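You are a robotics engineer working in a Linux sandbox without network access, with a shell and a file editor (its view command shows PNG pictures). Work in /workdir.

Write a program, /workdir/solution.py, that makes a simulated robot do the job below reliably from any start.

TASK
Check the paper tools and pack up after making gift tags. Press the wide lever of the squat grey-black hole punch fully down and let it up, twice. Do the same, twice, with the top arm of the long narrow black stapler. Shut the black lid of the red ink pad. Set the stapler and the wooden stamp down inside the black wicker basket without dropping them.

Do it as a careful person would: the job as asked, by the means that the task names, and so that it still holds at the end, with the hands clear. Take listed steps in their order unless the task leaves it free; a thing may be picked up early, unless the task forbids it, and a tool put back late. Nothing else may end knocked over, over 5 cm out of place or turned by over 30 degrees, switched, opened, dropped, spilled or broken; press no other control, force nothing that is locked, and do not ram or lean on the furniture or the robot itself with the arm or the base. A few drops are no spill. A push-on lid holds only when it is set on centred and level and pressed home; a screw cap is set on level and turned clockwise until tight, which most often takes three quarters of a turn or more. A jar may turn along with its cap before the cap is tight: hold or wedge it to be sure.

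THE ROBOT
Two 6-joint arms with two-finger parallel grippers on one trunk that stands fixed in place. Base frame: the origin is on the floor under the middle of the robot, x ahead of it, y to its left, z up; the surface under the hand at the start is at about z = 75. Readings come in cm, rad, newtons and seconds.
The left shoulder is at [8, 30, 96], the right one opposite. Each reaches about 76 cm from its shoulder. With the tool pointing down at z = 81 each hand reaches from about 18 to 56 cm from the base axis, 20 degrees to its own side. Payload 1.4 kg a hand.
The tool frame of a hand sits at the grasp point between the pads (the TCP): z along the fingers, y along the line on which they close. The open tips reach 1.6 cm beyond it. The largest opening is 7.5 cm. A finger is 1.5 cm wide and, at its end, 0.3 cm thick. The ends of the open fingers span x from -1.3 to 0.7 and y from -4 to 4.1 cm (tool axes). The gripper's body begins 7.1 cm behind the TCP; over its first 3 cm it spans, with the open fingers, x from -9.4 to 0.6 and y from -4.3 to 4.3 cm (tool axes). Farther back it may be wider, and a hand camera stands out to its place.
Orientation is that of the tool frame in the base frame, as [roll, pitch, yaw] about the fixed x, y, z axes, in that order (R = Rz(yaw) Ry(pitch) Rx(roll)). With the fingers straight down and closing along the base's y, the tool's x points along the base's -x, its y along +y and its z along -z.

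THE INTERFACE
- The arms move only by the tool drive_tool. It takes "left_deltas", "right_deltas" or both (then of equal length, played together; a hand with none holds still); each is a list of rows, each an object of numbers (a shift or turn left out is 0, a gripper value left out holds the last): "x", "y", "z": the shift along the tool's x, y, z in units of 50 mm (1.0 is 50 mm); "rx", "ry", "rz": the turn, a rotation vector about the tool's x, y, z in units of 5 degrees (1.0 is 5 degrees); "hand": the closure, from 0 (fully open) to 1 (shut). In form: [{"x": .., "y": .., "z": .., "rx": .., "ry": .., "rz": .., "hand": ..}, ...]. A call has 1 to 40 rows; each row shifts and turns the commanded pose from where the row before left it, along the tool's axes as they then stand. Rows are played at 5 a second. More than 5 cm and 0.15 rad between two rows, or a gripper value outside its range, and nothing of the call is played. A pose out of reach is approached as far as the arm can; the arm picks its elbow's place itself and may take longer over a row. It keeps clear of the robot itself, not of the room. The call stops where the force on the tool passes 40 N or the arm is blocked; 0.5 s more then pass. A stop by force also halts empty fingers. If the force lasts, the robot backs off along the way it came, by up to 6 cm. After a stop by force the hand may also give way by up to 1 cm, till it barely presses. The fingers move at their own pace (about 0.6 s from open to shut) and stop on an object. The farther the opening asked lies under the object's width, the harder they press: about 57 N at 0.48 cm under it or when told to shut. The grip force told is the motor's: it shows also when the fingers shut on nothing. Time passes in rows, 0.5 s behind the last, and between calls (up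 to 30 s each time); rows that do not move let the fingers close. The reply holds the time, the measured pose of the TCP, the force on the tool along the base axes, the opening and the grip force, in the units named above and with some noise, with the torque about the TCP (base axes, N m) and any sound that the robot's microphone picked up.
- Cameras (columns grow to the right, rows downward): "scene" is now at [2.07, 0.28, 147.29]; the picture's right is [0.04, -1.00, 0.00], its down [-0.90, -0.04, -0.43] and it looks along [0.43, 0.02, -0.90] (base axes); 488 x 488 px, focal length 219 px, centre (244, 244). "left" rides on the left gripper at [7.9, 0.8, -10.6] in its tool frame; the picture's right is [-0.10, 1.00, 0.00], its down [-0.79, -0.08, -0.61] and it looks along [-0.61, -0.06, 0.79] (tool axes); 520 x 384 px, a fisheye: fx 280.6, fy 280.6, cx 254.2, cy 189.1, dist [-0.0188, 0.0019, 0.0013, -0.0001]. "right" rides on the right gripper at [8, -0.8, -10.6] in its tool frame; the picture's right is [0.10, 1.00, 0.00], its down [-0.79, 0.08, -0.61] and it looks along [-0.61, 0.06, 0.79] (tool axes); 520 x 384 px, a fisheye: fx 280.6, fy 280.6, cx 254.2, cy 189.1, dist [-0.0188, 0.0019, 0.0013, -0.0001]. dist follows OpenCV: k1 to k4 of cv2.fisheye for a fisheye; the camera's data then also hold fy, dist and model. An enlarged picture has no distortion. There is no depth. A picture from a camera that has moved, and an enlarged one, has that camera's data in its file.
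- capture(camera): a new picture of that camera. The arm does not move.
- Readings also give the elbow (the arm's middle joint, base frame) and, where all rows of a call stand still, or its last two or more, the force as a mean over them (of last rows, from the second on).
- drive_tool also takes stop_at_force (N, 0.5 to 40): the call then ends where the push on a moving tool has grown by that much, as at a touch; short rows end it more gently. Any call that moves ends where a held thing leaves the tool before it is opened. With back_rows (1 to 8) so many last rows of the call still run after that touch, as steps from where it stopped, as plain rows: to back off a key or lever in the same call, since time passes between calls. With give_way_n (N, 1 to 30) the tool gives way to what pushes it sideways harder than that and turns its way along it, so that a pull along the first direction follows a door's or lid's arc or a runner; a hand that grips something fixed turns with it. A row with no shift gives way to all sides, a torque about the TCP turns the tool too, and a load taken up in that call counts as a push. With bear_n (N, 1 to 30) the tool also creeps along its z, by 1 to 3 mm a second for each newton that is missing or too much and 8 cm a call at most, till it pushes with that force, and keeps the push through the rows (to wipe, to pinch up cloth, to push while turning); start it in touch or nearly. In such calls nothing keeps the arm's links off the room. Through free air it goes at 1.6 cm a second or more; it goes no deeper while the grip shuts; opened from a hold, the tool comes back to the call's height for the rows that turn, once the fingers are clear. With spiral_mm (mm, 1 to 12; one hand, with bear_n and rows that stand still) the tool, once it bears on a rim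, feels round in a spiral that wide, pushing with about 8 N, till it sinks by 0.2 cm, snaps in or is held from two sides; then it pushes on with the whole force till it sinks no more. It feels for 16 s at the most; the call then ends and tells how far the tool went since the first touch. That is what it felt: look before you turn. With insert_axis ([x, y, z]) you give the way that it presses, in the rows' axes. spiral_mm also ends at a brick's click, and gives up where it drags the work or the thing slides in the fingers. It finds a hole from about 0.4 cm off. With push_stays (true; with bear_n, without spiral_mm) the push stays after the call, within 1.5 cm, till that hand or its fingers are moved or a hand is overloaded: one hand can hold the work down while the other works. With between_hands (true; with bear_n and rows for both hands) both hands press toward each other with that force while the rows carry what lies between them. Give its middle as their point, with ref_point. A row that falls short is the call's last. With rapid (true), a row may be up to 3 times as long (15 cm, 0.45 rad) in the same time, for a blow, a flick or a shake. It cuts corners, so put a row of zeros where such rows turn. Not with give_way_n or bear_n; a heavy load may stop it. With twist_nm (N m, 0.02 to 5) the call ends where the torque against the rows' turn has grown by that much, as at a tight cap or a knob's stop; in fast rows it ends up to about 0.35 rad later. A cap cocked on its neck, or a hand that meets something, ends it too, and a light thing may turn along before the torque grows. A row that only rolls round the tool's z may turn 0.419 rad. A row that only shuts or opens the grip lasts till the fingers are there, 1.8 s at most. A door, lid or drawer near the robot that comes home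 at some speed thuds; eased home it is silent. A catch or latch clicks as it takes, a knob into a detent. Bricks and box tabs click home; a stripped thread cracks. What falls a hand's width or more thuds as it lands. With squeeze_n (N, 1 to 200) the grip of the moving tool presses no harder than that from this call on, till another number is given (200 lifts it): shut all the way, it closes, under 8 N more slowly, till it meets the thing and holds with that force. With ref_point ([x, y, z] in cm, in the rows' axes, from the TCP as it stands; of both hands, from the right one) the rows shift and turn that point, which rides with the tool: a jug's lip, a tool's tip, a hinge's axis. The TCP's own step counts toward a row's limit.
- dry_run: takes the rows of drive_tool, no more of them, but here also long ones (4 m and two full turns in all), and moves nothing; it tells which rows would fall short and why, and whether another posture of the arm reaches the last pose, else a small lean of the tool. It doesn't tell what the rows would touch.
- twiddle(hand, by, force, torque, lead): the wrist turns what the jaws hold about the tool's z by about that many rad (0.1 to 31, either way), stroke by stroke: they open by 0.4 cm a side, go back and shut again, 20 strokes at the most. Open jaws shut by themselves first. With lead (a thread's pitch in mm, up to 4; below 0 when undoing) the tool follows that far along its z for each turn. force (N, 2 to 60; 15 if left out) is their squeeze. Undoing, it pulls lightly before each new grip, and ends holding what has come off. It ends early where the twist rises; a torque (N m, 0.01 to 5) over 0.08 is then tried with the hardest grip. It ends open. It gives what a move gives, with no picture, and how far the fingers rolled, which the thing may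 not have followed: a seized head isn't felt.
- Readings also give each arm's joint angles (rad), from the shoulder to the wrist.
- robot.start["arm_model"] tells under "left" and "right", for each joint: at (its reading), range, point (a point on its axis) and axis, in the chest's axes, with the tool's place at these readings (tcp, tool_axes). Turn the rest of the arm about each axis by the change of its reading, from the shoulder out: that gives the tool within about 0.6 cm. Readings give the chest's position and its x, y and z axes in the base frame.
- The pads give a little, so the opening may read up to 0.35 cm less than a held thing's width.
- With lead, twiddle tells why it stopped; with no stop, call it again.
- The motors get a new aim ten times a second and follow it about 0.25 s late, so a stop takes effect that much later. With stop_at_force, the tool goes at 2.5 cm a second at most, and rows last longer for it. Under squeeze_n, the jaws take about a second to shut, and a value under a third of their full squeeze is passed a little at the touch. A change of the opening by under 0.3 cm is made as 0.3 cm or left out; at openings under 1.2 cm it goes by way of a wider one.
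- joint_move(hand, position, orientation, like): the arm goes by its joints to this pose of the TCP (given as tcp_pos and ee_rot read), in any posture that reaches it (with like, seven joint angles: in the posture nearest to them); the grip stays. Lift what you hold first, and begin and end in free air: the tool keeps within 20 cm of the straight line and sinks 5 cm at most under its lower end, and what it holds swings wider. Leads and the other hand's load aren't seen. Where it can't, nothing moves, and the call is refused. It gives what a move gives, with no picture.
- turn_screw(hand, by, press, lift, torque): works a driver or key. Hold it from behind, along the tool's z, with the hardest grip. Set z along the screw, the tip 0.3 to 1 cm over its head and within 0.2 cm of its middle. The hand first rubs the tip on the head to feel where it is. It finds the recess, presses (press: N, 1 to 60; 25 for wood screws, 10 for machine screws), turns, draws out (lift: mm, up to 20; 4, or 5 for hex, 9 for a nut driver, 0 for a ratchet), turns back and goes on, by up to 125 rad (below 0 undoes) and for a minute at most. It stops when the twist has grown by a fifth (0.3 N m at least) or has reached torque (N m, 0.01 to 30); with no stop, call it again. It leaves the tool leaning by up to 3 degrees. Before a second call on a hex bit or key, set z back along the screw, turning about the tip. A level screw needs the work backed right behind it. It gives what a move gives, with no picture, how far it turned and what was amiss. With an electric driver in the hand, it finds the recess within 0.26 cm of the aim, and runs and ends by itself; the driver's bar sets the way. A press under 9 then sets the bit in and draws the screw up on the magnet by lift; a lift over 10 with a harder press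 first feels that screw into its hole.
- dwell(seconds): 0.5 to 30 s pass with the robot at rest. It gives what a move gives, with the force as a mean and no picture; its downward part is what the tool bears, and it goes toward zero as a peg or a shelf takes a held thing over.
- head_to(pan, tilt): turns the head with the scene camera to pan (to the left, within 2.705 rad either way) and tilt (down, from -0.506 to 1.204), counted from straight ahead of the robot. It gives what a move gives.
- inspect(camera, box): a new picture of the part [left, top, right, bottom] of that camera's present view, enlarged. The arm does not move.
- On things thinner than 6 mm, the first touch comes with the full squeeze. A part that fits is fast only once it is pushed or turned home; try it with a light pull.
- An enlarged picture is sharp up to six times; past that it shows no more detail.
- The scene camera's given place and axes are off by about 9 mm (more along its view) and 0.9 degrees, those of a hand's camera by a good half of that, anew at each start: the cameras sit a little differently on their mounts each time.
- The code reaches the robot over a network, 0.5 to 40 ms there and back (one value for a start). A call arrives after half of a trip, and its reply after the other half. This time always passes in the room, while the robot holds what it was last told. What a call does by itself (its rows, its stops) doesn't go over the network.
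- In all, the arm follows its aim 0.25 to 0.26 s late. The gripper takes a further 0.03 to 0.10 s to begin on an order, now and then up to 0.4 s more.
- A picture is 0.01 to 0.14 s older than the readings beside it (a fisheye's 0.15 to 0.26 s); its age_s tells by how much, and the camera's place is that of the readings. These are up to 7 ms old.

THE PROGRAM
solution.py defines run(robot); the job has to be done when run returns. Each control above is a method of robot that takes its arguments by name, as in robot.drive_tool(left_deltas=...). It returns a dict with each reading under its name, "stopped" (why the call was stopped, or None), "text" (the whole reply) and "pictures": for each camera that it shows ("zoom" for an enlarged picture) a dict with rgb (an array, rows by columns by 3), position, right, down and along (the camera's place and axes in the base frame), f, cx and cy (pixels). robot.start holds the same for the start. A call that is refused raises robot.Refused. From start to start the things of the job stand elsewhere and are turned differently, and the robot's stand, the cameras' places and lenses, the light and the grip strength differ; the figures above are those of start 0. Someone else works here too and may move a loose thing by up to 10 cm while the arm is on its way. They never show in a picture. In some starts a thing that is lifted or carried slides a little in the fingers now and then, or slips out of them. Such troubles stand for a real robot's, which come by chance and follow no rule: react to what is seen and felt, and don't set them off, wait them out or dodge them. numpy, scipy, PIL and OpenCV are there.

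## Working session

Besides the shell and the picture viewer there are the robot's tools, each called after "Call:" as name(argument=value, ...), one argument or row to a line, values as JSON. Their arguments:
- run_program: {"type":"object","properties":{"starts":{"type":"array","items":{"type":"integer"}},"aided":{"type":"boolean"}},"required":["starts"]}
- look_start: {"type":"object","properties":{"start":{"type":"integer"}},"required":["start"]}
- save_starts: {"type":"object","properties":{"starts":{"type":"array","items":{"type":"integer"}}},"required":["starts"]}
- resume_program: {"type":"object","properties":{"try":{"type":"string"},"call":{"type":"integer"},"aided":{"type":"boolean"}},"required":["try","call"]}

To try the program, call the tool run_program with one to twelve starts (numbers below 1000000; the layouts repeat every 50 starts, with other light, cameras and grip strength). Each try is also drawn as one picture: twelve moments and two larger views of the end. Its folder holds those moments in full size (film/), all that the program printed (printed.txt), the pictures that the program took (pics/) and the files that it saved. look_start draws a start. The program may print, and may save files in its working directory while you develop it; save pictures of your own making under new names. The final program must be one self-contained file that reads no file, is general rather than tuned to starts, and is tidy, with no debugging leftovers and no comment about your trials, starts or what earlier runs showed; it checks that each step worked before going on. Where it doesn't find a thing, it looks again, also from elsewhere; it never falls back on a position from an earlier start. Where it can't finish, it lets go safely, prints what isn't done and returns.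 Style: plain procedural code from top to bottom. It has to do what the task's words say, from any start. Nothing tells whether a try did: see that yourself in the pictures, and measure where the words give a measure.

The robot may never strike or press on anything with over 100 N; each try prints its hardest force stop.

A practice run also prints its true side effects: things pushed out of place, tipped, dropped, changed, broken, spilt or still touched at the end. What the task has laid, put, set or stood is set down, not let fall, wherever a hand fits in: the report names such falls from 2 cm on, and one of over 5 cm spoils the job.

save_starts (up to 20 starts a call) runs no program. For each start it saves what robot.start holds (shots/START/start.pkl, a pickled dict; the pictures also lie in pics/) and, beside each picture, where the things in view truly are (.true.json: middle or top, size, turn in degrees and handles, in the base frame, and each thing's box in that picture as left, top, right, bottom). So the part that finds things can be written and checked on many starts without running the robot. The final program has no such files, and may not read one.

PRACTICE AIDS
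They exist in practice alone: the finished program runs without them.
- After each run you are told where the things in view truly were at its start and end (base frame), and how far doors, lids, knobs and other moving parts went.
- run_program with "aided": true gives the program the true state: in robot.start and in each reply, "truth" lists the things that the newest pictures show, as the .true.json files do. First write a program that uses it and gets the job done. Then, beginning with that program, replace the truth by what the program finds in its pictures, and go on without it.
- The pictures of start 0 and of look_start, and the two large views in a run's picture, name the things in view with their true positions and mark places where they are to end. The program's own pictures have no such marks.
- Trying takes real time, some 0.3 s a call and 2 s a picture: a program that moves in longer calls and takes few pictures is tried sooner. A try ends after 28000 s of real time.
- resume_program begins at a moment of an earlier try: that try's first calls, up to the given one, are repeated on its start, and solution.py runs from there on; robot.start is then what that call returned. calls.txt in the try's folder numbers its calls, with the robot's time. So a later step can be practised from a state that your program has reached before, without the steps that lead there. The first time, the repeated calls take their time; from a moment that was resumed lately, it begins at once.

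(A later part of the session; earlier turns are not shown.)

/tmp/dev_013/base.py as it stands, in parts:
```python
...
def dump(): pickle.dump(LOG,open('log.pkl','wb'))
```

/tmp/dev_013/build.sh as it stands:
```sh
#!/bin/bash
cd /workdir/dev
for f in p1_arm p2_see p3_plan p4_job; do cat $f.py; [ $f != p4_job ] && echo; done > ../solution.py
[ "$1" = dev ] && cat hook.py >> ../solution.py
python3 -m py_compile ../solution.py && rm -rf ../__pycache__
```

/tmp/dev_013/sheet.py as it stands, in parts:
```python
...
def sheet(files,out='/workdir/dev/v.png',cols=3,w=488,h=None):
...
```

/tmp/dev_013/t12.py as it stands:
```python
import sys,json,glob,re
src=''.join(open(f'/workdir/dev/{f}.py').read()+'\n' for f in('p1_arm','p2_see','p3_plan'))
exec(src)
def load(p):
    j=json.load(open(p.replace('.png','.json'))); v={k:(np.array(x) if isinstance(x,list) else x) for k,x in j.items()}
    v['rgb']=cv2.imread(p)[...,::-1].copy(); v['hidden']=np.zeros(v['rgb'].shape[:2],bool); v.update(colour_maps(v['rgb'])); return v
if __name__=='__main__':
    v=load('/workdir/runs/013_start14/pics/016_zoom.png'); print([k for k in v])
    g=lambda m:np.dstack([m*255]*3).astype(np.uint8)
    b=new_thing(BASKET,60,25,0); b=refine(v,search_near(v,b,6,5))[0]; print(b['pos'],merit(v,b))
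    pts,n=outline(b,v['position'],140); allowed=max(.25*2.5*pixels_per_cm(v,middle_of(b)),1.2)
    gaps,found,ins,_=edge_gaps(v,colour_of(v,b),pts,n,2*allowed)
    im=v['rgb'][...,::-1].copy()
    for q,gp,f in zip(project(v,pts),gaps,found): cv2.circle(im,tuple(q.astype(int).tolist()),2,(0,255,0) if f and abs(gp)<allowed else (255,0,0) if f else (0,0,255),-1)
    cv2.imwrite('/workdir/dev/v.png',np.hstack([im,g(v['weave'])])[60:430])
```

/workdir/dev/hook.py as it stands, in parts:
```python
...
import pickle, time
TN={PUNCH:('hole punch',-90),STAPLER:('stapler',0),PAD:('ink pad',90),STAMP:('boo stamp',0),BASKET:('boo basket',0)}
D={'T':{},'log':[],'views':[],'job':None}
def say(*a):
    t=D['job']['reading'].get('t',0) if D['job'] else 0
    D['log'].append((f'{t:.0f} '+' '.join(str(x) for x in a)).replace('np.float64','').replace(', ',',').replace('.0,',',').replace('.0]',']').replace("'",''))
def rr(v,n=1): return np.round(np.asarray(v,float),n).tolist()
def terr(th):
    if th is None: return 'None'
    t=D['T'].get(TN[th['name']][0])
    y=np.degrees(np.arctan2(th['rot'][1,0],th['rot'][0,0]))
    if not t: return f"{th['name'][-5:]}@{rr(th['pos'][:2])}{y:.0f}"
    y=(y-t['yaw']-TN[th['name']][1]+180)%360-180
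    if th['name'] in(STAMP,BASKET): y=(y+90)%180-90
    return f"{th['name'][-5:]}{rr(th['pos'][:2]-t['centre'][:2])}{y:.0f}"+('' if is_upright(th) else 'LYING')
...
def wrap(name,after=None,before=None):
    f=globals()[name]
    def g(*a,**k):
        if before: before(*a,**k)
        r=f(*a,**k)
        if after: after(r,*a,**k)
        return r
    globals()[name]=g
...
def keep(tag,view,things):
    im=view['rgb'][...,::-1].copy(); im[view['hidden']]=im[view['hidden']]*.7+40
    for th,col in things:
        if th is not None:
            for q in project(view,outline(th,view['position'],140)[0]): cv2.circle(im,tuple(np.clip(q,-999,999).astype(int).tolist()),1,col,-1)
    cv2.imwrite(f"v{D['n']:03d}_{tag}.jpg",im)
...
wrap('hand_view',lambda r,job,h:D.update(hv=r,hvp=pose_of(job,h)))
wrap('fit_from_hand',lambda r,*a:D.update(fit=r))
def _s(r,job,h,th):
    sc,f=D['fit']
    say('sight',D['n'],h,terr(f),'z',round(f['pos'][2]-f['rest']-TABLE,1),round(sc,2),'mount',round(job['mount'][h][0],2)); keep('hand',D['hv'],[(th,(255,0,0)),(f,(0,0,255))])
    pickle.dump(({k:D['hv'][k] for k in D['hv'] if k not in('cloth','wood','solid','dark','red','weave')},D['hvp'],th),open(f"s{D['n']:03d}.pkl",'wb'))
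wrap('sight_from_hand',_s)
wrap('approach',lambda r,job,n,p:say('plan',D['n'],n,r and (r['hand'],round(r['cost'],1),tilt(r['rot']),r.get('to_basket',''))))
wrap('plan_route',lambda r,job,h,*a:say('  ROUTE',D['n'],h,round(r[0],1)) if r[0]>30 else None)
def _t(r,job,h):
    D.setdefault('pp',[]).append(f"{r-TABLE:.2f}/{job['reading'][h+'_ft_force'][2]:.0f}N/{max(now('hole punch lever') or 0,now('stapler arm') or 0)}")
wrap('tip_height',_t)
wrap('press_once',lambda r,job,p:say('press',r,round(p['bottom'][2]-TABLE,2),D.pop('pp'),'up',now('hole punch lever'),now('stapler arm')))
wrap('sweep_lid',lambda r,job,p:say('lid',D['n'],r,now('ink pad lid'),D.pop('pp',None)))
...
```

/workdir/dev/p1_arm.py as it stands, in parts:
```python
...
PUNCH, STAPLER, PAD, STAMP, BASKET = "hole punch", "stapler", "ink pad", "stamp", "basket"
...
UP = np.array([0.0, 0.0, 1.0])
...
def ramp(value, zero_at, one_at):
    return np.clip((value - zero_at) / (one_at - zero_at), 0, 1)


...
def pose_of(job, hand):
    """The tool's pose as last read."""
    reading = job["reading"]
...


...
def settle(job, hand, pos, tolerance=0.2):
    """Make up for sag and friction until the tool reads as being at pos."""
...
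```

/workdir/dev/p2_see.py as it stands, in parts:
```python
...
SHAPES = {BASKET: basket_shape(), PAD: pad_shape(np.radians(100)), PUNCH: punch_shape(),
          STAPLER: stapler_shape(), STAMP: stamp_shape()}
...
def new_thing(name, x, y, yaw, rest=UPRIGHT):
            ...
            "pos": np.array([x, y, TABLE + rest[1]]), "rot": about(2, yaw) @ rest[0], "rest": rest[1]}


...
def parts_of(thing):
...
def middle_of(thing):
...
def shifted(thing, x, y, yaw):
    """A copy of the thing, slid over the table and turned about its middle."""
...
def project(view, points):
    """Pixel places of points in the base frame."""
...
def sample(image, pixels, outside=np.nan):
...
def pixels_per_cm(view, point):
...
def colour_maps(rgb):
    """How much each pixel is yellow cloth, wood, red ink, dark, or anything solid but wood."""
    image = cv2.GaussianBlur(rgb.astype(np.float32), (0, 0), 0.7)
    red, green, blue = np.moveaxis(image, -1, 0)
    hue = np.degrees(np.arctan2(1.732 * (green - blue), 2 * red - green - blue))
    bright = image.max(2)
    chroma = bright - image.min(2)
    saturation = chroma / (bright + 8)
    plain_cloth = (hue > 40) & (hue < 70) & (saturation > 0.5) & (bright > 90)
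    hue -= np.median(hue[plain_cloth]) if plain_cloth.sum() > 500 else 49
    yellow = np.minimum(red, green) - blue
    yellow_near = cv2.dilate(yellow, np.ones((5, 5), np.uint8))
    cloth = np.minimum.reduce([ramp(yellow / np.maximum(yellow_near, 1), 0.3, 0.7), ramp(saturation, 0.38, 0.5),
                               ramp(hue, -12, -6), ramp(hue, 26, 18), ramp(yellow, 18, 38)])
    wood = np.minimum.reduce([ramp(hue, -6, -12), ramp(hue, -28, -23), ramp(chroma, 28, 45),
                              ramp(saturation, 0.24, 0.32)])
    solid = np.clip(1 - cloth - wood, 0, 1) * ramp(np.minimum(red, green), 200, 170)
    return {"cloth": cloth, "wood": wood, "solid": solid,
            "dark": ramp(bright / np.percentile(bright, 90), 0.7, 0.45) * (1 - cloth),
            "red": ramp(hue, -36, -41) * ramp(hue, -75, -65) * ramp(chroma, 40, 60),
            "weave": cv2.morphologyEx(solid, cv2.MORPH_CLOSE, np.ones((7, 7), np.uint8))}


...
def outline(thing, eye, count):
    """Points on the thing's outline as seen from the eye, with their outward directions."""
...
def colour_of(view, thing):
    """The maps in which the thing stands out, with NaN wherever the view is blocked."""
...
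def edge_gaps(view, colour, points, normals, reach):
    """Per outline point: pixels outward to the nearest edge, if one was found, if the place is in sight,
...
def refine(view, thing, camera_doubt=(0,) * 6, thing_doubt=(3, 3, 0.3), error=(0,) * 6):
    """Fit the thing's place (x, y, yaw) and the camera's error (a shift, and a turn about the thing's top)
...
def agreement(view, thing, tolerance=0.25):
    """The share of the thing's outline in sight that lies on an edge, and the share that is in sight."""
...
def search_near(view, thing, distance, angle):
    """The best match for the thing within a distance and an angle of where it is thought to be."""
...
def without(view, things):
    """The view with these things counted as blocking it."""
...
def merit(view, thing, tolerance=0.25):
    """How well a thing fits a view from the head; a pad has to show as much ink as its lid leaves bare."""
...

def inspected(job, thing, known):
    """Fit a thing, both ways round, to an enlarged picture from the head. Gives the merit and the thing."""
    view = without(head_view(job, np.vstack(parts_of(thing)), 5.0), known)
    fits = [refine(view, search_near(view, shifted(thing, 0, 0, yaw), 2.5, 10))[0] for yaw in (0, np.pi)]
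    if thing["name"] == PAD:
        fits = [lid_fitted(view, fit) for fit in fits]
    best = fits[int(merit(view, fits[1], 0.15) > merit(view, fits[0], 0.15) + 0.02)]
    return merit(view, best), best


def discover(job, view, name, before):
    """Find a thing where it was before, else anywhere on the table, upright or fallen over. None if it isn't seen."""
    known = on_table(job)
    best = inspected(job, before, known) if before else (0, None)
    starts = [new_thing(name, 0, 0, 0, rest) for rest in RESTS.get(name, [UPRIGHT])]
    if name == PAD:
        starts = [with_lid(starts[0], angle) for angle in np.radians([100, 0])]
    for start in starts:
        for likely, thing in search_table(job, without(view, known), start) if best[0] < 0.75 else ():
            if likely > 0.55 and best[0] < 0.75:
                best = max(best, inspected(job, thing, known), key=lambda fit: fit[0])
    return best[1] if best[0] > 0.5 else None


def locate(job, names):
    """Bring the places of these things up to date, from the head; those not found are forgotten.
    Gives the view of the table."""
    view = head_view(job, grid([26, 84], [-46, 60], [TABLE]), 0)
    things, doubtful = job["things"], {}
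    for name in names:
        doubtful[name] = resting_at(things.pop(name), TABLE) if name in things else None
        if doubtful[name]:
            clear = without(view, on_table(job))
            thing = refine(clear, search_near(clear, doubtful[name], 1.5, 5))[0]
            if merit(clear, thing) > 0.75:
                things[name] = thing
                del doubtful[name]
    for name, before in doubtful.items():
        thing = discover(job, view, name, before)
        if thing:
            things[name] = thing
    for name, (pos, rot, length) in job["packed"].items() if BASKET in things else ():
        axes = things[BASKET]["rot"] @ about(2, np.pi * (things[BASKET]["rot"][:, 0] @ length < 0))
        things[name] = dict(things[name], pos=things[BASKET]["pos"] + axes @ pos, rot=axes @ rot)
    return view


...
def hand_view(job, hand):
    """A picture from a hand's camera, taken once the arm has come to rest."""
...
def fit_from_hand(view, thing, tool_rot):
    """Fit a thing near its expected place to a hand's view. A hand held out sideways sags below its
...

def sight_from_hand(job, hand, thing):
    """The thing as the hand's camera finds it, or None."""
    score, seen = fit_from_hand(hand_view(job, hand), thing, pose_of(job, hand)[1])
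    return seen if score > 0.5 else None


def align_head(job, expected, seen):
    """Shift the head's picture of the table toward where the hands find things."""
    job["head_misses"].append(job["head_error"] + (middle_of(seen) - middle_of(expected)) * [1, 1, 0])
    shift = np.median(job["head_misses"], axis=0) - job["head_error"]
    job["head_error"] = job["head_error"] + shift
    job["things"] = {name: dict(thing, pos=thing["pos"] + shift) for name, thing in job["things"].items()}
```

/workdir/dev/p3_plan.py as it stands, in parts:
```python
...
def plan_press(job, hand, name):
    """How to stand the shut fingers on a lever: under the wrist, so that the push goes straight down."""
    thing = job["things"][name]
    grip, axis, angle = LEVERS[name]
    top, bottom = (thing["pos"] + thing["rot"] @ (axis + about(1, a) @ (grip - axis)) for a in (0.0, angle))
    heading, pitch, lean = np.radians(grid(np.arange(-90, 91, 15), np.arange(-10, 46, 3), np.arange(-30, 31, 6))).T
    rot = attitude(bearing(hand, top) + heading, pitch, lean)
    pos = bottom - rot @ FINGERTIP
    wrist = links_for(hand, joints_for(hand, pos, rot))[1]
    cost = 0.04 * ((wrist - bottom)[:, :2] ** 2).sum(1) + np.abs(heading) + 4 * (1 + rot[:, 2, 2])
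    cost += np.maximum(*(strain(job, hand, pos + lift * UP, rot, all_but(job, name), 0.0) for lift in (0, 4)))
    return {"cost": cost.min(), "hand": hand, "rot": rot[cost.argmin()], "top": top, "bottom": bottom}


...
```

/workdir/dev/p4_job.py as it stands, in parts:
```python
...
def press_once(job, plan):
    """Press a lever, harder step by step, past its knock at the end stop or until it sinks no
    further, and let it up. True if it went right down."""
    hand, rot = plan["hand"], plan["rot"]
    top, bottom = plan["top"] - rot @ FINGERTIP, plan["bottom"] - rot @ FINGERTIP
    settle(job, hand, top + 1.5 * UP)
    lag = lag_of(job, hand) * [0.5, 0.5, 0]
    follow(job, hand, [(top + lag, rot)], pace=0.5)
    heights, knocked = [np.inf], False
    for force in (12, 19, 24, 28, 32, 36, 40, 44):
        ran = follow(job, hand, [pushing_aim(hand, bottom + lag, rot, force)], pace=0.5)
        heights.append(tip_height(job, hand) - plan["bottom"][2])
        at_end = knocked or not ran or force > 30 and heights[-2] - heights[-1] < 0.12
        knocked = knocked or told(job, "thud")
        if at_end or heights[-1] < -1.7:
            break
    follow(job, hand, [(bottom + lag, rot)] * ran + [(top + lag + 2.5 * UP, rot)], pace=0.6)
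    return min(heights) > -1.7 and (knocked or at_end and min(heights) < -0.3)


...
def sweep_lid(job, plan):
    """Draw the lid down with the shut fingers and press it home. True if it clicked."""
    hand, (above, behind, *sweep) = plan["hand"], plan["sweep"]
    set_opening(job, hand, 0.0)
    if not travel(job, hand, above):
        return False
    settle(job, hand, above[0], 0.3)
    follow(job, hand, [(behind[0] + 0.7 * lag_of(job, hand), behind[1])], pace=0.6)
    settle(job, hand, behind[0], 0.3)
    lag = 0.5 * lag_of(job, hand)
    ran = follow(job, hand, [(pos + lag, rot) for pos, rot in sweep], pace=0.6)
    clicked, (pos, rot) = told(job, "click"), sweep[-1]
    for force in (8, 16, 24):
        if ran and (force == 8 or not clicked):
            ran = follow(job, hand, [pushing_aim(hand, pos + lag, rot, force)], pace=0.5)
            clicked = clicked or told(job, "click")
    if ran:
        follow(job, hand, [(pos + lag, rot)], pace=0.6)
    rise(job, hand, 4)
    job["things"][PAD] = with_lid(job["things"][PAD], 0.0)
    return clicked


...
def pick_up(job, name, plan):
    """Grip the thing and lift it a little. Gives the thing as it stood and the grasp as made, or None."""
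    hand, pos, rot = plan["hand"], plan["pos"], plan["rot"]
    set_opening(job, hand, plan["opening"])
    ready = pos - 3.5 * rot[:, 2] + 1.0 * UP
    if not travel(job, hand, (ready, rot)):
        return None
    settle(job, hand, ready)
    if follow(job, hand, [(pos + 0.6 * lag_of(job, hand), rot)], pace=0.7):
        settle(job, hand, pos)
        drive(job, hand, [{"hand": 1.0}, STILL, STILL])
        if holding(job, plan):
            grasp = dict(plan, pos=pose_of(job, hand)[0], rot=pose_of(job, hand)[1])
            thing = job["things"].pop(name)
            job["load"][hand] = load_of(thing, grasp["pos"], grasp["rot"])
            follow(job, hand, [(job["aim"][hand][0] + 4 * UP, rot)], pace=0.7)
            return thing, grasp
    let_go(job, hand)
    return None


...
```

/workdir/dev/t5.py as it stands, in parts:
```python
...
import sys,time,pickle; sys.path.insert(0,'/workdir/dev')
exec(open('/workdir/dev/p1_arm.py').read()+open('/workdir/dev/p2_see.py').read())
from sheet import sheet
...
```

```bash
cd /workdir; grep -vE "insp" runs/016_start25/log.txt | cut -c1-180 | head -22; echo; grep -vE "insp" runs/016_start14/log.txt | cut -c1-180 | sed -n 9,22p; sed -n 47,54p runs/016_start14/calls.txt | tr '\n' ';'; sed -n 80,88p runs/016_start25/calls.txt | tr '\n' ';'; grep -B3 -A5 "MOVED stapler .48.6" runs/01[12]*/log.txt | cut -c1-170
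```

```text
17 mount {left: ((0.4),[-0.4,0.3,0.1]),right: ((0.46),[0.7,-0.1,-1.1])}
17 locate 20 asket[-0.1,1.2]0 k pad[0.1,1.6]0 punch[2.6,0.9]-180 apler[0.1,1.1]1 stamp[-0,1.4]-1
31 sight 24 right punch[0.2,0.1]176 z 0.3 0.59 mount 0.46
34 sight 28 right punch[0.3,-0.2]177 z 0.4 0.62 mount 0.46
34 plan 28 hole punch (right,(0.1),8,)
48 press False 5.62 [3.93/2N/0,2.69/1N/0] up -0.0 -0.0
54 locate 40 asket[-2.5,0.4]0 k pad[-2.4,0.8]0 punch[-2.3,0.5]0 apler[-2.2,0.6]1 stamp[-2.6,0.9]3
61 sight 44 right punch[0.4,0.2]-4 z 0.4 0.92 mount 0.46
64 sight 48 right punch[0.3,-0]-3 z 0.5 0.88 mount 0.46
64 plan 48 hole punch (right,(0.1),8,)
78   SND 57 thud
86 press True 5.74 [6.11/13N/7.7,5.60/18N/11.3,5.20/21N/14.3,4.92/24N/16.0,4.76/28N/16.0] up -0.0 -0.0
96   SND 67 thud
104 press True 5.74 [6.13/13N/7.8,5.58/19N/11.6,5.24/21N/14.1,4.83/24N/16.0,4.75/29N/16.0] up -0.0 -0.0
110 locate 72 asket[-2.5,0.4]0 k pad[-2.5,1.1]1 punch[-1.4,0.6]1 apler[-2.2,0.6]1 stamp[-2.6,0.9]3
123 sight 77 left apler[-0.2,0.5]3 z 0.3 0.9 mount 0.46
127 sight 81 left apler[0,0.5]3 z 0.2 0.97 mount 0.46
127 plan 81 stapler (left,(0.8),7,)
130   MOVED stapler [39.7,-4.1,76.6] -102.0 -> [45,-4,76.6] -76.0 tilt 0 call 84
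131   MOVED stapler [45,-4,76.6] -76.0 -> [48.2,-3.7,76.6] -63.0 tilt 0 call 85
139 press False 4.46 [1.49/0N/0] up -0.0 -0.0
149 locate 95 asket[-2.5,0.4]0 k pad[-2.4,0.6]1 punch[-2.3,0.5]0 apler[-2.4,0.4]0 stamp[-2.6,0.9]4

73 locate 44 asket[-0.6,-0.5]-0 k pad[-1,-0.2]2 punch[-0.5,0]-0 apler[-0.5,-0]0 stamp[-0.6,-0.2]-5
84 sight 48 right apler[0.1,0]1 z -0.2 0.97 mount 0.49
84 plan 48 stapler (right,(2.1),22,)
86   MOVED stapler [50.8,-2.1,76.6] 174.0 -> [48.7,2.2,76.6] 163.0 tilt 0 call 50
102 press False 4.08 [0.04/5N/0] up -0.0 -0.0
111 locate 61 asket[-0.3,-0.4]-0 k pad[-0.7,0.3]-1 punch[-0.2,0.1]-0 apler[-0.3,-0.1]0 stamp[-0.3,-0.1]-5
124 sight 66 left apler[0.2,-0.2]3 z 0.2 0.96 mount 0.4
124 plan 66 stapler (left,(1.7),22,)
136   SND 73 thud
147 press True 4.46 [5.12/15N/5.3,4.36/18N/8.6,4.02/24N/9.0] up -0.0 -0.0
156   SND 81 thud
167 press True 4.46 [5.18/14N/5.0,4.33/19N/8.9,4.00/24N/9.0] up -0.0 -0.0
178 locate 88 asket[0,-0.4]-0 k pad[0.2,-0.2]-0 punch[-0,0.1]-1 apler[0.2,-0]1 stamp[-0,-0.2]-4
191 sight 93 right k pad[0.1,0.5]-1 z -0.5 0.82 mount 0.49
47 83.8 s drive_tool;48 83.8 s capture;49 86.1 s drive_tool;50 89.1 s drive_tool;51 90.2 s drive_tool;52 91.3 s drive_tool;53 92.3 s drive_tool;54 93.4 s drive_tool;80 126.7 s drive_tool;81 126.7 s capture;82 128.5 s drive_tool;83 130.2 s drive_tool;84 131.4 s drive_tool;85 132.9 s drive_tool;86 135.8 s drive_tool;87 139.3 s drive_tool;88 147.9 s drive_tool;runs/012_start20/log.txt-71 locate 43 asket[-0.3,0.1]-0 k pad[-0.2,-0.1]-0 punch[-0.1,0]0 apler[-0.1,0.2]0 stamp[0.2,0.2]0
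runs/012_start20/log.txt-84 sight 48 left apler[0.6,-1]3 [0.95,0.87] mount 0.38 [0.2,0.7,-0.9]
runs/012_start20/log.txt-84 plan 48 stapler (left,(0.9),17,)
runs/012_start20/log.txt:86   MOVED stapler [48.6,5.5,76.6] 102.0 -> [53.9,4.9,76.6] 79.0 tilt 0 call 50
runs/012_start20/log.txt-88   MOVED stapler [53.9,4.9,76.6] 79.0 -> [56.5,4.4,76.6] 70.0 tilt 0 call 51
runs/012_start20/log.txt-101 press False 4.27 [0.46/2N/0] up -0.0 -0.0
runs/012_start20/log.txt-111 locate 61 asket[0.1,-0.5]0 k pad[0.2,-0.8]-0 punch[0.3,-0.6]0 apler[0.2,-0.6]0 stamp[0.6,-0.5]0
runs/012_start20/log.txt-125 sight 66 right apler[-0.1,-0.2]1 [0.85,1] mount 0.42 [-0.2,0.3,-0.9]
runs/012_start20/log.txt-125 plan 66 stapler (right,(2.5),26,)
```

```bash
cd /workdir; head -12 runs/016_start25/log.txt | cut -c1-100 | grep insp; ls runs/016_start25/pics | grep zoom.png | head -9 | tr '\n' ' '; grep -h "insp punch" runs/01[0-6]_start*/log.txt | awk '{print $3,$4}' | tr '\n' ' '; python3 - <<'E'
import cv2,numpy as np,glob
fs=sorted(glob.glob('runs/016_start25/pics/0[12]*_zoom.png'))[:7]
ims=[cv2.resize(cv2.imread(f),(330,330)) for f in fs[2:5]]+[cv2.resize(cv2.imread('runs/016_start25/v028_hand.jpg'),(446,330))]
print(fs[2:5])
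cv2.imwrite('dev/v.png',np.hstack(ims))
E
```

```text
17   insp asket[-0.1,1.2]0 0.82 
17   insp k pad[0.1,1.6]0 0.85 100
17   insp punch[2.6,0.9]-180 0.65 
17   insp punch[39.7,24.3]-85 0.51 
17   insp punch[40.7,19.4]2 0.45 
17   insp apler[0.1,1.1]1 0.96 
17   insp stamp[-0,1.4]-1 0.73 
015_zoom.png 016_zoom.png 017_zoom.png 018_zoom.png 019_zoom.png 020_zoom.png 021_zoom.png 022_zoom.png 045_zoom.png punch[0.8,-0.8]-0 0.82 punch[1.3,0.1]-0 0.75 punch[31.7,-21.5]-38 0.32 punch[37.6,20.8]-127 0.28 punch[2.3,-0.9]-1 0.53 punch[-0.2,-0.1]-0 0.94 punch[-0,0.5]0 0.66 punch[38.8,23.3]-85 0.47 punch[33.4,-24.4]-75 0.36 punch[1.9,-0.5]-0 0.73 punch[42.7,23.3]-78 0.61 punch[34.5,-22.6]159 0.41 punch[-1.1,-1.9]0 0.63 punch[39.9,20.8]78 0.51 punch[40.4,14.9]-91 0.46 punch[0.7,0.4]0 0.63 punch[40.1,23.4]-82 0.48 punch[40.7,18.3]12 0.33 punch[0.3,0.6]-0 0.65 punch[32.9,-22.2]149 0.32 punch[40.3,-26]-118 0.32 punch[0.9,-0.6]-0 0.77 punch[0.9,-0.8]-0 0.81 punch[1.3,0.1]-0 0.75 punch[38.5,20.9]138 0.37 punch[0.6,0]1 0.83 punch[2.3,-1.1]-0 0.91 punch[0.5,-0]-1 0.93 punch[0.6,-0.7]1 0.72 punch[33.2,-22.7]158 0.39 punch[38,20.6]136 0.32 punch[2.6,0.9]-180 0.65 punch[39.7,24.3]-85 0.51 punch[40.7,19.4]2 0.45 punch[-2.3,0.5]0 0.84 punch[-2.3,0.5]0 0.84 punch[-2.3,0.5]0 0.83 punch[-2.3,0.5]-0 0.84 punch[-1.4,0.5]0 0.83 punch[-1.3,0.4]-1 0.62 punch[38.1,22.7]-82 0.48 punch[28.9,-21.3]-41 0.38 ['runs/016_start25/pics/017_zoom.png', 'runs/016_start25/pics/018_zoom.png', 'runs/016_start25/pics/019_zoom.png']
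```

View /workdir/dev/v.png

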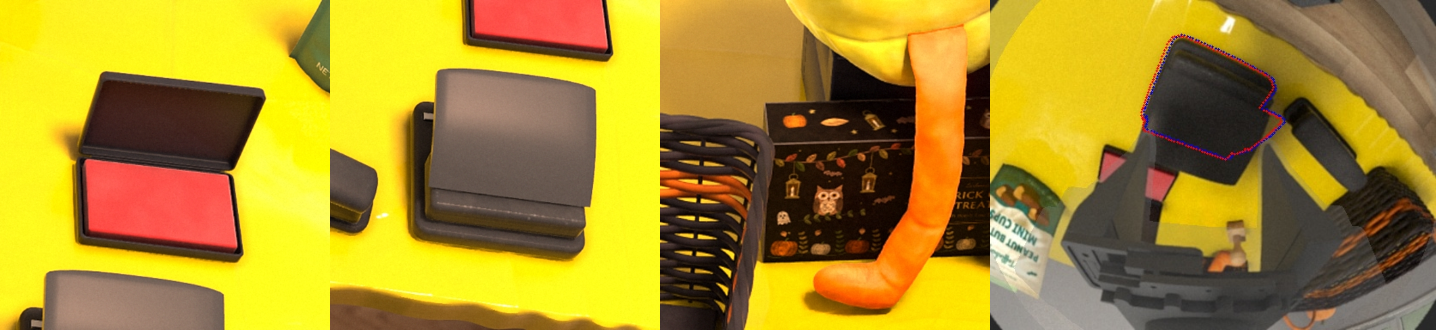

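```bash
cd /workdir; cat > dev/t13.py <<'E'
# head fits on saved zooms of the first survey: t13.py thing [show]
exec(open('/workdir/dev/t12.py').read().split("if __name__")[0])
sys.path.insert(0,'/workdir/dev'); from sheet import sheet
TN={PUNCH:('hole punch',-90),STAPLER:('stapler',0),PAD:('ink pad',90),STAMP:('boo stamp',0),BASKET:('boo basket',0)}
def truth(s):
    T={}
    for f in glob.glob(f'/workdir/shots/{s%50}/pics/*.true.json'): T.update({t['name']:t for t in json.load(open(f))['things']})
    th={n:new_thing(n,*T[k]['centre'][:2],np.radians(T[k]['yaw']+o)) for n,(k,o) in TN.items()}
    th[PAD]['lid']=np.radians(100); return th
def cases(name):
    seen=set()
    for d in sorted(glob.glob('/workdir/runs/0[1-9][0-9]_start*')):
        s=int(d.split('start')[1])
        if s in seen or s%50>=30: continue
        T=truth(s)
        for p in sorted(glob.glob(d+'/pics/0[12]?_zoom.png'))[1:]:
            j=json.load(open(p.replace('.png','.json'))); v={k:(np.array(x) if isinstance(x,list) else x) for k,x in j.items()}
            c=project(v,np.vstack(parts_of(T[name])))
            if c.min()>0 and c.max()<488 and np.abs((c.min(0)+c.max(0))/2-244).max()<70 and np.ptp(c,axis=0).max()>130:
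                seen.add(s); yield s,load(p),T; break
def draw(v,b,tol=.25):
    pts,n=outline(b,v['position'],140); allowed=max(tol*b['slack']*pixels_per_cm(v,middle_of(b)),1.2)
    gaps,found,ins,_=edge_gaps(v,colour_of(v,b),pts,n,2*allowed)
    im=v['rgb'][...,::-1].copy()
    for q,gp,f in zip(project(v,pts),gaps,found): cv2.circle(im,tuple(q.astype(int).tolist()),3,(0,200,0) if f and abs(gp)<allowed else (255,0,0) if f else (0,0,255),-1)
    return im
if __name__=='__main__':
    name={'punch':PUNCH,'stapler':STAPLER,'pad':PAD,'stamp':STAMP,'basket':BASKET}[sys.argv[1]]; out=[]; ims=[]
    for s,v,T in cases(name):
        order=list(SHAPES); known=[refine(v,search_near(v,T[n],3,5))[0] for n in order[:order.index(name)] if n==PAD]
        v=without(v,known)
        f=refine(v,search_near(v,T[name],3,5))[0]; r=refine(v,search_near(v,shifted(f,0,0,np.pi),3,10))[0]
        out.append(f"{s}:{merit(v,f):.2f}/{merit(v,f,.15):.2f}/{merit(v,r,.15):.2f}")
        ims.append((merit(v,f),draw(v,f),np.dstack([v[c]*255 for c in('solid','dark','wood')]).astype(np.uint8)))
    print(' '.join(out)); w=sorted(ims,key=lambda a:a[0])[:4]
    sheet([a[1] for a in w]+[a[2] for a in w],cols=4,w=350,h=350)
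E
OMP_NUM_THREADS=1 python3 dev/t13.py punch
```

```text
8:0.89/0.78/0.52 1:0.70/0.63/0.41 17:0.79/0.71/0.35 20:0.74/0.68/0.33 26:0.74/0.68/0.51 3:0.65/0.57/0.18 4:0.76/0.72/0.35 21:0.64/0.55/0.52 12:0.83/0.75/0.50 14:0.66/0.59/0.60 2:0.66/0.60/0.49 22:0.63/0.53/0.51 6:0.75/0.70/0.46 16:0.79/0.66/0.52 18:0.91/0.81/0.55 23:0.93/0.83/0.55 24:0.72/0.66/0.31 25:0.65/0.54/0.60 7:0.62/0.52/0.31
```

View /workdir/dev/v.png

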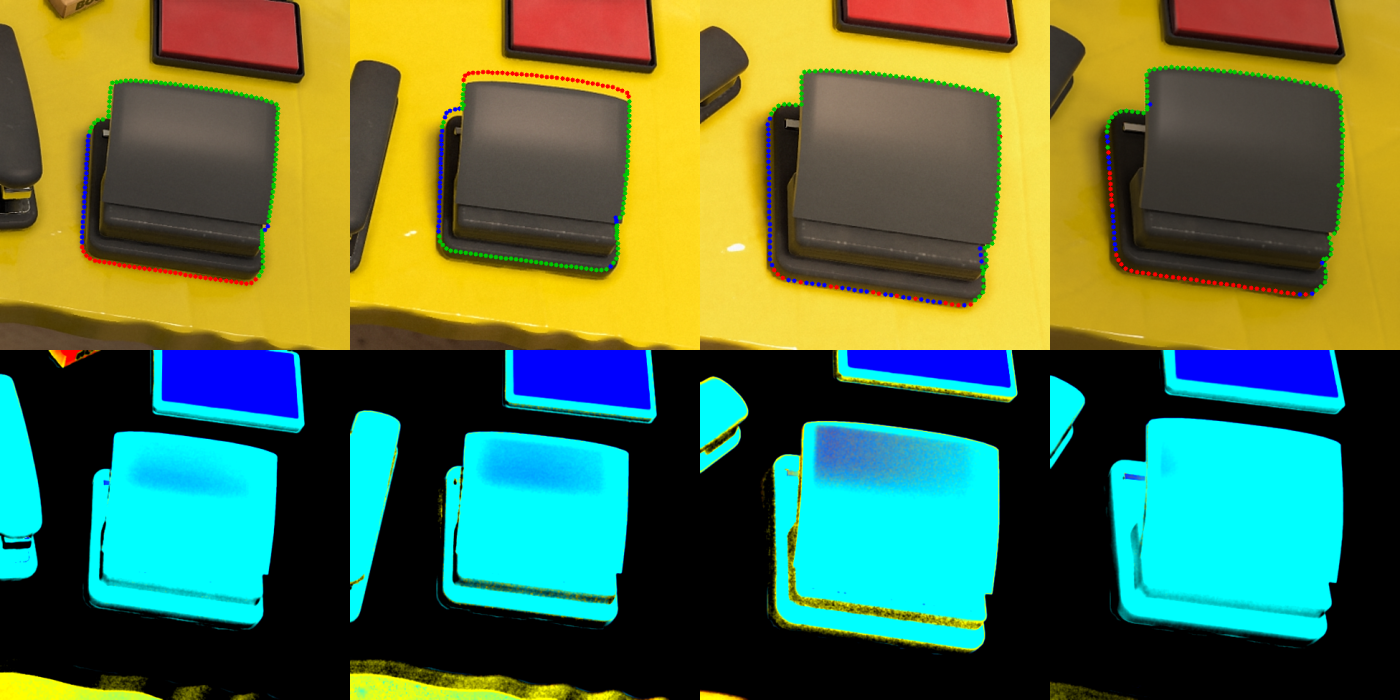

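```bash
cd /workdir; cat > /tmp/p.py <<'E'
exec(open('/workdir/dev/t13.py').read().split("if __name__")[0].replace('split("if ','XX')) if 0 else None
src=open('/workdir/dev/t13.py').read(); exec(src[:src.rindex("if __name__")])
for s,v,T in cases(PUNCH):
    if s not in (7,22,21,3,23,25): continue
    f=refine(v,search_near(v,T[PUNCH],3,5))[0]
    im=cv2.GaussianBlur(v['rgb'].astype(np.float32),(0,0),.7); p90=np.percentile(im.max(2),90)
    d=np.arange(-1.2,1.21,.3); P=np.c_[-5.25-d,0*d,0*d+.15]@f['rot'].T+f['pos']; q=project(v,P)
    print(s,int(p90),' '.join('%d,%d,%d'%tuple(sample(im[...,c],q[i:i+1])[0] for c in range(3)) for i in range(len(d))))
E
OMP_NUM_THREADS=1 python3 /tmp/p.py
```

```text
3 202 39,36,33 52,48,44 41,36,26 49,39,7 53,40,1 140,113,2 174,141,0 186,152,0 193,158,13
21 248 61,53,45 76,67,57 69,60,47 86,65,17 155,121,8 231,188,3 247,216,54 248,220,65 247,219,67
22 253 42,34,14 41,37,33 63,57,51 69,62,55 58,48,23 77,60,11 135,107,1 222,182,0 243,203,0
23 240 33,29,25 54,49,43 70,63,54 57,48,33 66,53,14 122,96,8 194,156,3 223,181,1 233,190,20
25 254 72,53,22 49,41,35 81,68,61 96,79,70 81,62,40 98,71,16 151,111,2 254,215,1 254,240,1
7 220 63,59,53 45,39,27 54,43,11 71,56,1 152,123,0 191,157,0 205,169,0 211,175,21 211,175,29
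```

```bash
cd /workdir; export OMP_NUM_THREADS=1 OPENBLAS_NUM_THREADS=1; echo before; (python3 dev/t13.py stapler > /tmp/a.txt & python3 dev/t13.py pad > /tmp/b.txt; wait; cat /tmp/a.txt /tmp/b.txt); python3 - <<'E'
def sub(f,a,b):
    s=open(f).read(); assert s.count(a)==1,(f,a,s.count(a)); open(f,'w').write(s.replace(a,b))
sub('dev/p2_see.py','''    return {"cloth": cloth, "wood": wood, "solid": solid,
            "dark": ramp(bright / np.percentile(bright, 90), 0.7, 0.45) * (1 - cloth),
''','''    light = bright / np.percentile(bright, 90)
    return {"cloth": cloth, "wood": wood, "solid": solid,
            "dark": np.maximum(ramp(light, 0.7, 0.45) * (1 - cloth), ramp(light, 0.52, 0.34)),
''')
E
echo after;  (python3 dev/t13.py stapler > /tmp/a.txt & python3 dev/t13.py pad > /tmp/b.txt; wait; cat /tmp/a.txt /tmp/b.txt; python3 dev/t13.py basket >/tmp/a.txt & python3 dev/t13.py stamp >/tmp/b.txt; wait; cat /tmp/a.txt /tmp/b.txt; python3 dev/t13.py punch)
```

```text
before
8:0.98/0.97/0.65 1:0.93/0.85/0.65 17:0.98/0.95/0.68 20:0.91/0.81/0.58 26:0.97/0.93/0.61 3:0.94/0.89/0.76 4:0.97/0.94/0.59 21:0.96/0.93/0.63 12:0.98/0.96/0.55 14:0.95/0.89/0.83 2:0.91/0.80/0.64 22:0.95/0.87/0.78 6:0.97/0.94/0.75 16:0.95/0.89/0.81 18:0.96/0.92/0.51 23:0.94/0.88/0.72 24:0.98/0.97/0.55 25:0.96/0.96/0.64 7:0.93/0.86/0.64
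8:0.84/0.70/0.46 1:0.76/0.70/0.21 17:0.80/0.71/0.26 20:0.80/0.67/0.40 26:0.80/0.68/0.46 3:0.83/0.75/0.35 4:0.86/0.78/0.38 21:0.76/0.60/0.43 12:0.91/0.82/0.50 14:0.86/0.84/0.49 2:0.84/0.74/0.42 22:0.76/0.65/0.36 6:0.96/0.93/0.48 16:0.92/0.83/0.44 18:0.89/0.81/0.43 23:0.84/0.76/0.35 24:0.97/0.92/0.47 25:0.87/0.76/0.42 7:0.72/0.57/0.41
after
8:0.98/0.97/0.65 1:0.95/0.88/0.65 17:0.98/0.95/0.68 20:0.89/0.76/0.58 26:0.97/0.93/0.61 3:0.95/0.89/0.76 4:0.96/0.92/0.60 21:0.96/0.95/0.62 12:0.98/0.95/0.59 14:0.95/0.89/0.82 2:0.91/0.81/0.64 22:0.95/0.88/0.80 6:0.97/0.94/0.75 16:0.94/0.88/0.81 18:0.96/0.91/0.54 23:0.94/0.88/0.71 24:0.99/0.97/0.55 25:0.96/0.96/0.64 7:0.95/0.90/0.64
8:0.97/0.94/0.50 1:0.97/0.92/0.48 17:0.94/0.86/0.43 20:0.85/0.70/0.53 26:0.97/0.93/0.46 3:0.96/0.90/0.47 4:0.96/0.90/0.55 21:0.92/0.89/0.43 12:0.97/0.92/0.50 14:0.93/0.85/0.42 2:0.85/0.74/0.42 22:0.91/0.81/0.43 6:0.97/0.93/0.50 16:0.96/0.90/0.51 18:0.84/0.70/0.51 23:0.94/0.85/0.48 24:0.98/0.95/0.50 25:0.87/0.76/0.42 7:0.76/0.62/0.44
8:0.79/0.61/0.63 1:0.78/0.63/0.63 17:0.90/0.82/0.82 20:0.81/0.66/0.66 26:0.86/0.83/0.83 3:0.93/0.88/0.88 4:0.82/0.65/0.66 21:0.82/0.75/0.75 12:0.74/0.69/0.68 14:0.73/0.69/0.69 2:0.67/0.53/0.53 22:0.73/0.57/0.61 6:0.74/0.72/0.72 16:0.90/0.84/0.84 18:0.74/0.56/0.57 23:0.71/0.50/0.52 24:0.90/0.80/0.80 25:0.82/0.77/0.77 7:0.87/0.74/0.74
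1:0.96/0.92/0.92 17:0.96/0.93/0.93 26:0.96/0.91/0.91 3:0.94/0.91/0.91 21:0.97/0.95/0.95 12:0.97/0.93/0.93 14:0.93/0.89/0.89 2:0.79/0.77/0.77 20:0.92/0.84/0.84 22:0.94/0.90/0.90 6:0.72/0.70/0.70 16:0.95/0.91/0.91 23:0.95/0.89/0.89 24:0.97/0.94/0.94 25:0.73/0.67/0.67 7:0.92/0.87/0.87
8:0.91/0.88/0.55 1:0.91/0.86/0.53 17:0.87/0.79/0.41 20:0.88/0.74/0.54 26:0.96/0.92/0.55 3:0.82/0.70/0.41 4:0.96/0.92/0.53 21:0.68/0.70/0.52 12:0.96/0.93/0.51 14:0.90/0.82/0.60 2:0.80/0.72/0.44 22:0.87/0.82/0.50 6:0.96/0.92/0.46 16:0.90/0.80/0.48 18:0.87/0.77/0.49 23:0.92/0.86/0.52 24:0.96/0.91/0.56 25:0.65/0.54/0.60 7:0.85/0.72/0.45
```

View /workdir/dev/v.png

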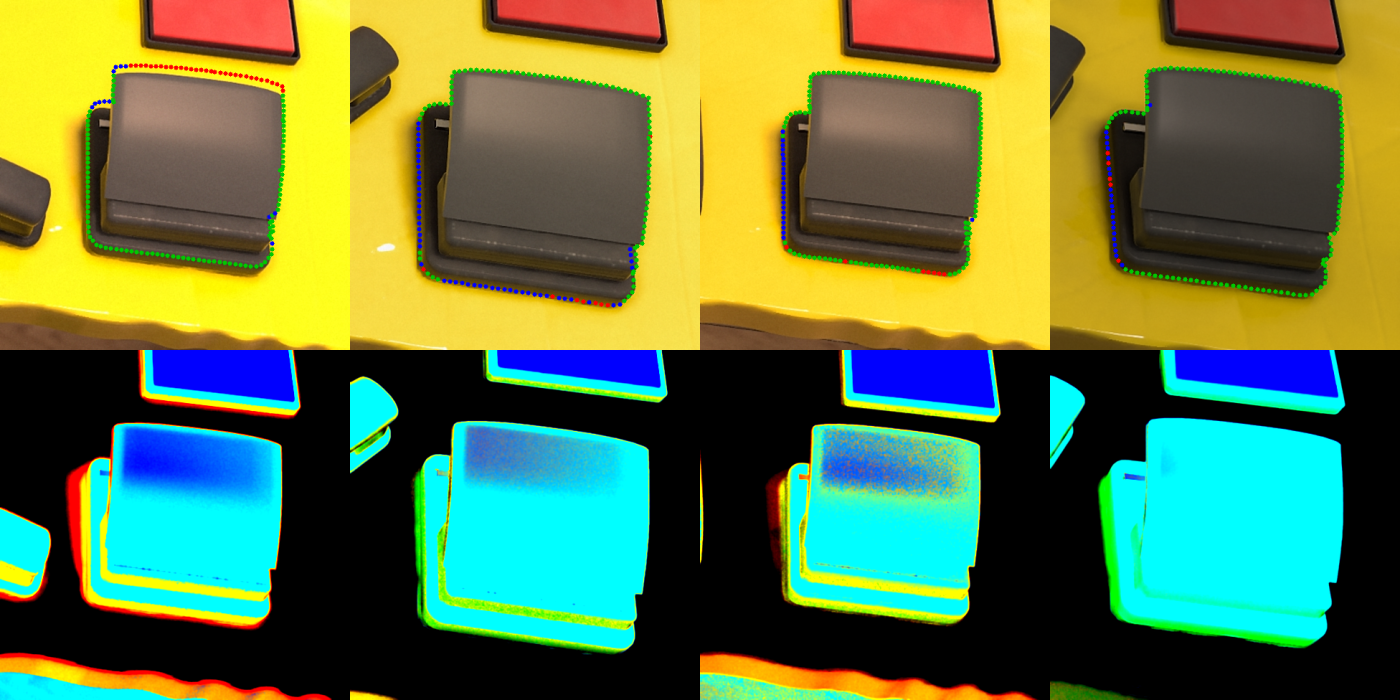

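```bash
cd /workdir; export OMP_NUM_THREADS=1 OPENBLAS_NUM_THREADS=1; python3 - <<'E'
def sub(f,a,b):
    s=open(f).read(); assert s.count(a)==1,(f,a,s.count(a)); open(f,'w').write(s.replace(a,b))
f='dev/p2_see.py'
sub(f,"(saturation > 0.5) & (bright > 90)","(saturation > 0.5) & (bright > 90) & (bright < 248)")
sub(f,'''    fits = [refine(view, search_near(view, shifted(thing, 0, 0, yaw), 2.5, 10))[0] for yaw in (0, np.pi)]
''','''    fits = [fit_from_head(view, shifted(thing, 0, 0, yaw), 3.0, 10) for yaw in (0, np.pi)]
''')
sub(f,'''def inspected(''','''def fit_from_head(view, thing, distance, angle):
    """The best fit within a distance and an angle of where the thing is thought to be."""
    guess = search_near(view, thing, distance, angle)
    fits = [refine(view, shifted(guess, x, y, 0))[0] for x, y in ((0, 0), (0.6, 0), (-0.6, 0), (0, 0.6), (0, -0.6))]
    return max(fits, key=lambda fit: agreement(view, fit, 0.15)[0])


def inspected(''')
sub(f,"thing = refine(clear, search_near(clear, doubtful[name], 1.5, 5))[0]","thing = fit_from_head(clear, doubtful[name], 1.5, 5)")
sub('dev/t13.py',"f=refine(v,search_near(v,T[name],3,5))[0]; r=refine(v,search_near(v,shifted(f,0,0,np.pi),3,10))[0]","f=fit_from_head(v,T[name],3,5); r=fit_from_head(v,shifted(f,0,0,np.pi),3,10)")
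sub('dev/t13.py',"for c in('solid','dark','wood')","for c in('weave' if name==BASKET else 'solid','dark','wood')")
E
python3 dev/t13.py punch > /tmp/a.txt & python3 dev/t13.py stamp > /tmp/b.txt; wait;  cat /tmp/a.txt /tmp/b.txt; python3 dev/t13.py basket
```

```text
8:0.92/0.88/0.56 1:0.91/0.86/0.54 17:0.87/0.79/0.41 20:0.88/0.74/0.54 26:0.97/0.94/0.56 3:0.82/0.70/0.42 4:0.96/0.92/0.53 21:0.68/0.70/0.52 12:0.96/0.93/0.54 14:0.90/0.82/0.51 2:0.85/0.77/0.45 22:0.87/0.82/0.50 6:0.96/0.92/0.53 16:0.91/0.80/0.48 18:0.88/0.77/0.56 23:0.92/0.86/0.52 24:0.96/0.91/0.56 25:0.84/0.77/0.50 7:0.85/0.73/0.46
1:0.96/0.92/0.92 17:0.96/0.93/0.93 26:0.96/0.91/0.91 3:0.94/0.91/0.91 21:0.97/0.95/0.95 12:0.97/0.93/0.93 14:0.92/0.88/0.88 2:0.85/0.81/0.81 20:0.92/0.84/0.84 22:0.94/0.89/0.89 6:0.83/0.79/0.79 16:0.95/0.91/0.91 23:0.95/0.89/0.89 24:0.97/0.94/0.94 25:0.71/0.68/0.68 7:0.92/0.87/0.87
8:0.81/0.63/0.63 1:0.78/0.63/0.63 17:0.90/0.82/0.82 20:0.81/0.66/0.66 26:0.91/0.88/0.88 3:0.93/0.88/0.88 4:0.83/0.66/0.66 21:0.84/0.76/0.76 12:0.74/0.69/0.69 14:0.78/0.74/0.74 2:0.75/0.60/0.60 22:0.73/0.62/0.62 6:0.83/0.81/0.81 16:0.90/0.84/0.84 18:0.74/0.57/0.57 23:0.72/0.51/0.52 24:0.90/0.80/0.80 25:0.90/0.85/0.85 7:0.87/0.74/0.74
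```

View /workdir/dev/v.png

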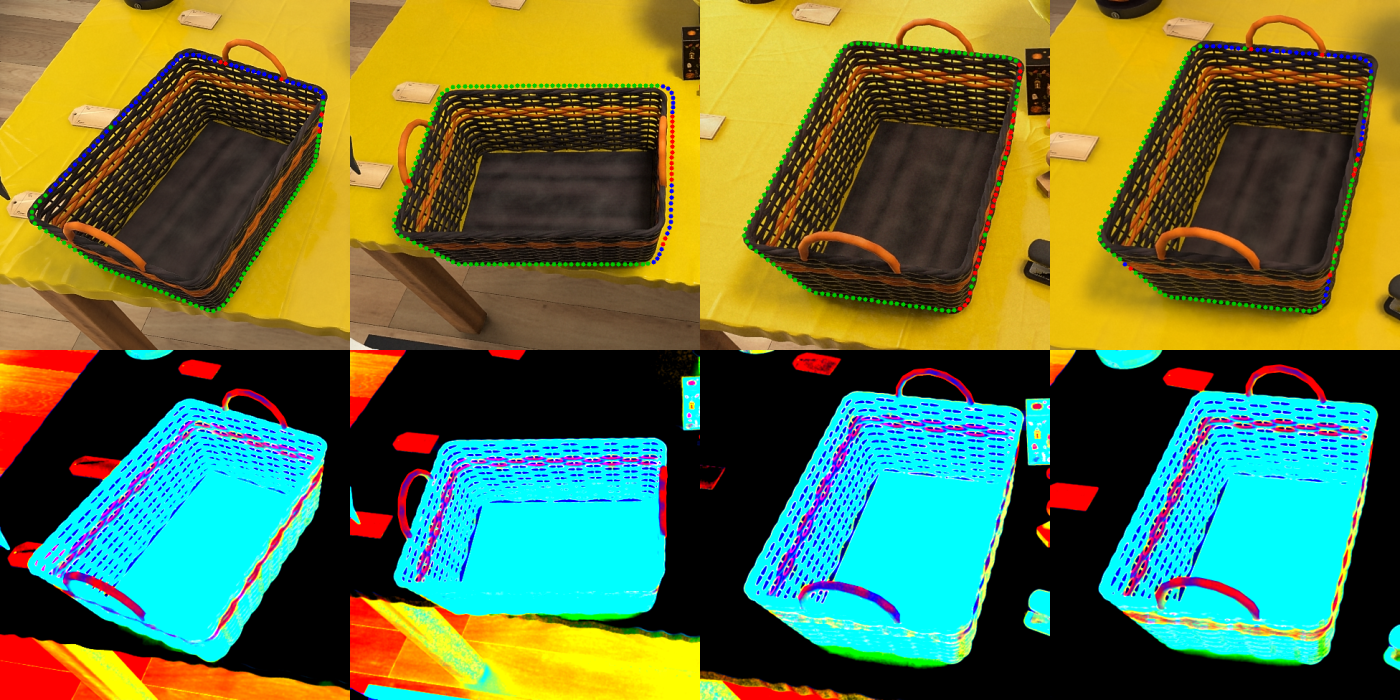

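```bash
cd /workdir; python3 - <<'E'
def sub(f,a,b):
    s=open(f).read(); assert s.count(a)==1,(f,a,s.count(a)); open(f,'w').write(s.replace(a,b))
def between(f,a,b,new):
    s=open(f).read(); i=s.index(a); j=s.index(b,i); open(f,'w').write(s[:i]+new+s[j:])
f='dev/p2_see.py'
between(f,'def sight_from_hand(','def align_head(','''def sight_from_hand(job, hand, thing):
    """The thing as the hand's camera finds it, the other way round if that fits better, or None."""
    view, rot = hand_view(job, hand), pose_of(job, hand)[1]
    score, seen = fit_from_hand(view, thing, rot)
    if score < 0.8 and thing["name"] in (PUNCH, STAPLER):
        other_score, other = fit_from_hand(view, shifted(thing, 0, 0, np.pi), rot)
        if other_score > score + 0.08:
            score, seen = other_score, other
    return seen if score > 0.5 else None


def still_there(job, hand, thing):
    """A last look from close by: does the part of the thing in sight still lie where it was seen?"""
    view = dict(hand_view(job, hand))
    guess = search_near(view, thing, 1.0, 0)
    fit, seen_from, _ = refine(view, guess, (0, 0, 0.4, 0.03, 0.03, 0), (1, 1, 0.05))
    score, in_sight = agreement(seen_from, fit, 0.3)
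    job["check"] = (score, in_sight, fit, seen_from)
    return in_sight < 0.12 or score > 0.4


''')
sub(f,"return best[1] if best[0] > 0.5 else None","return best[1] if best[0] > 0.58 else None")
f='dev/p4_job.py'
sub(f,'''    settle(job, hand, top + 1.5 * UP)
''','''    settle(job, hand, top + 1.5 * UP)
    if not still_there(job, hand, plan["thing"]):
        return False
''')
sub(f,'''    settle(job, hand, above[0], 0.3)
''','''    settle(job, hand, above[0], 0.3)
    if not still_there(job, hand, job["things"][PAD]):
        return False
''')
sub(f,'''    settle(job, hand, ready)
''','''    settle(job, hand, ready)
    if not still_there(job, hand, job["things"][name]):
        return None
''')
sub('dev/p3_plan.py','''"rot": rot[cost.argmin()], "top": top, "bottom": bottom}''','''"rot": rot[cost.argmin()], "thing": thing, "top": top, "bottom": bottom}''')
f='dev/hook.py'
sub(f,"wrap('sight_from_hand',_s)","""wrap('sight_from_hand',_s)
def _c(r,job,h,th):
    sc,ins,f,v=job['check']
    say('check',D['n'],r,terr(th),round(sc,2),round(ins,2),rr(f['pos']-th['pos'])[:2]); keep('chk',D['hv'],[(th,(255,0,0)),(f,(0,0,255))])
    pickle.dump(({k:D['hv'][k] for k in D['hv'] if k not in('cloth','wood','solid','dark','red','weave')},D['hvp'],th,D['T'].get(TN[th['name']][0])),open(f"c{D['n']:03d}.pkl",'wb'))
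wrap('still_there',_c)""")
sub(f,"wrap('fit_from_hand',lambda r,*a:D.update(fit=r))","wrap('fit_from_hand',lambda r,*a:D.update(fit=max(r,D.get('fit',(0,)),key=lambda f:f[0])))")
sub(f,"sc,f=D['fit']","sc,f=D.pop('fit')")
sub(f,"D.pop('pp'),'up'","D.pop('pp',None),'up'")
sub(f,"D.get('fit',(0,))","D.get('fit',(-9,))")
E
dev/build.sh dev; OMP_NUM_THREADS=1 python3 dev/t11.py '016*' | tr '|' '\n' | awk '{print $1,$2,$NF}' | sort -k3 -n | head -12 | tr '\n' ';'
```

```text
25 punch 0.59;14 stamp 0.61;14 stamp 0.65;25 k 0.65;12 k 0.72;16 stamp 0.76;16 apler 0.78;25 stamp 0.78;24 k 0.82;16 apler 0.83;16 stamp 0.84;24 apler 0.84;
```

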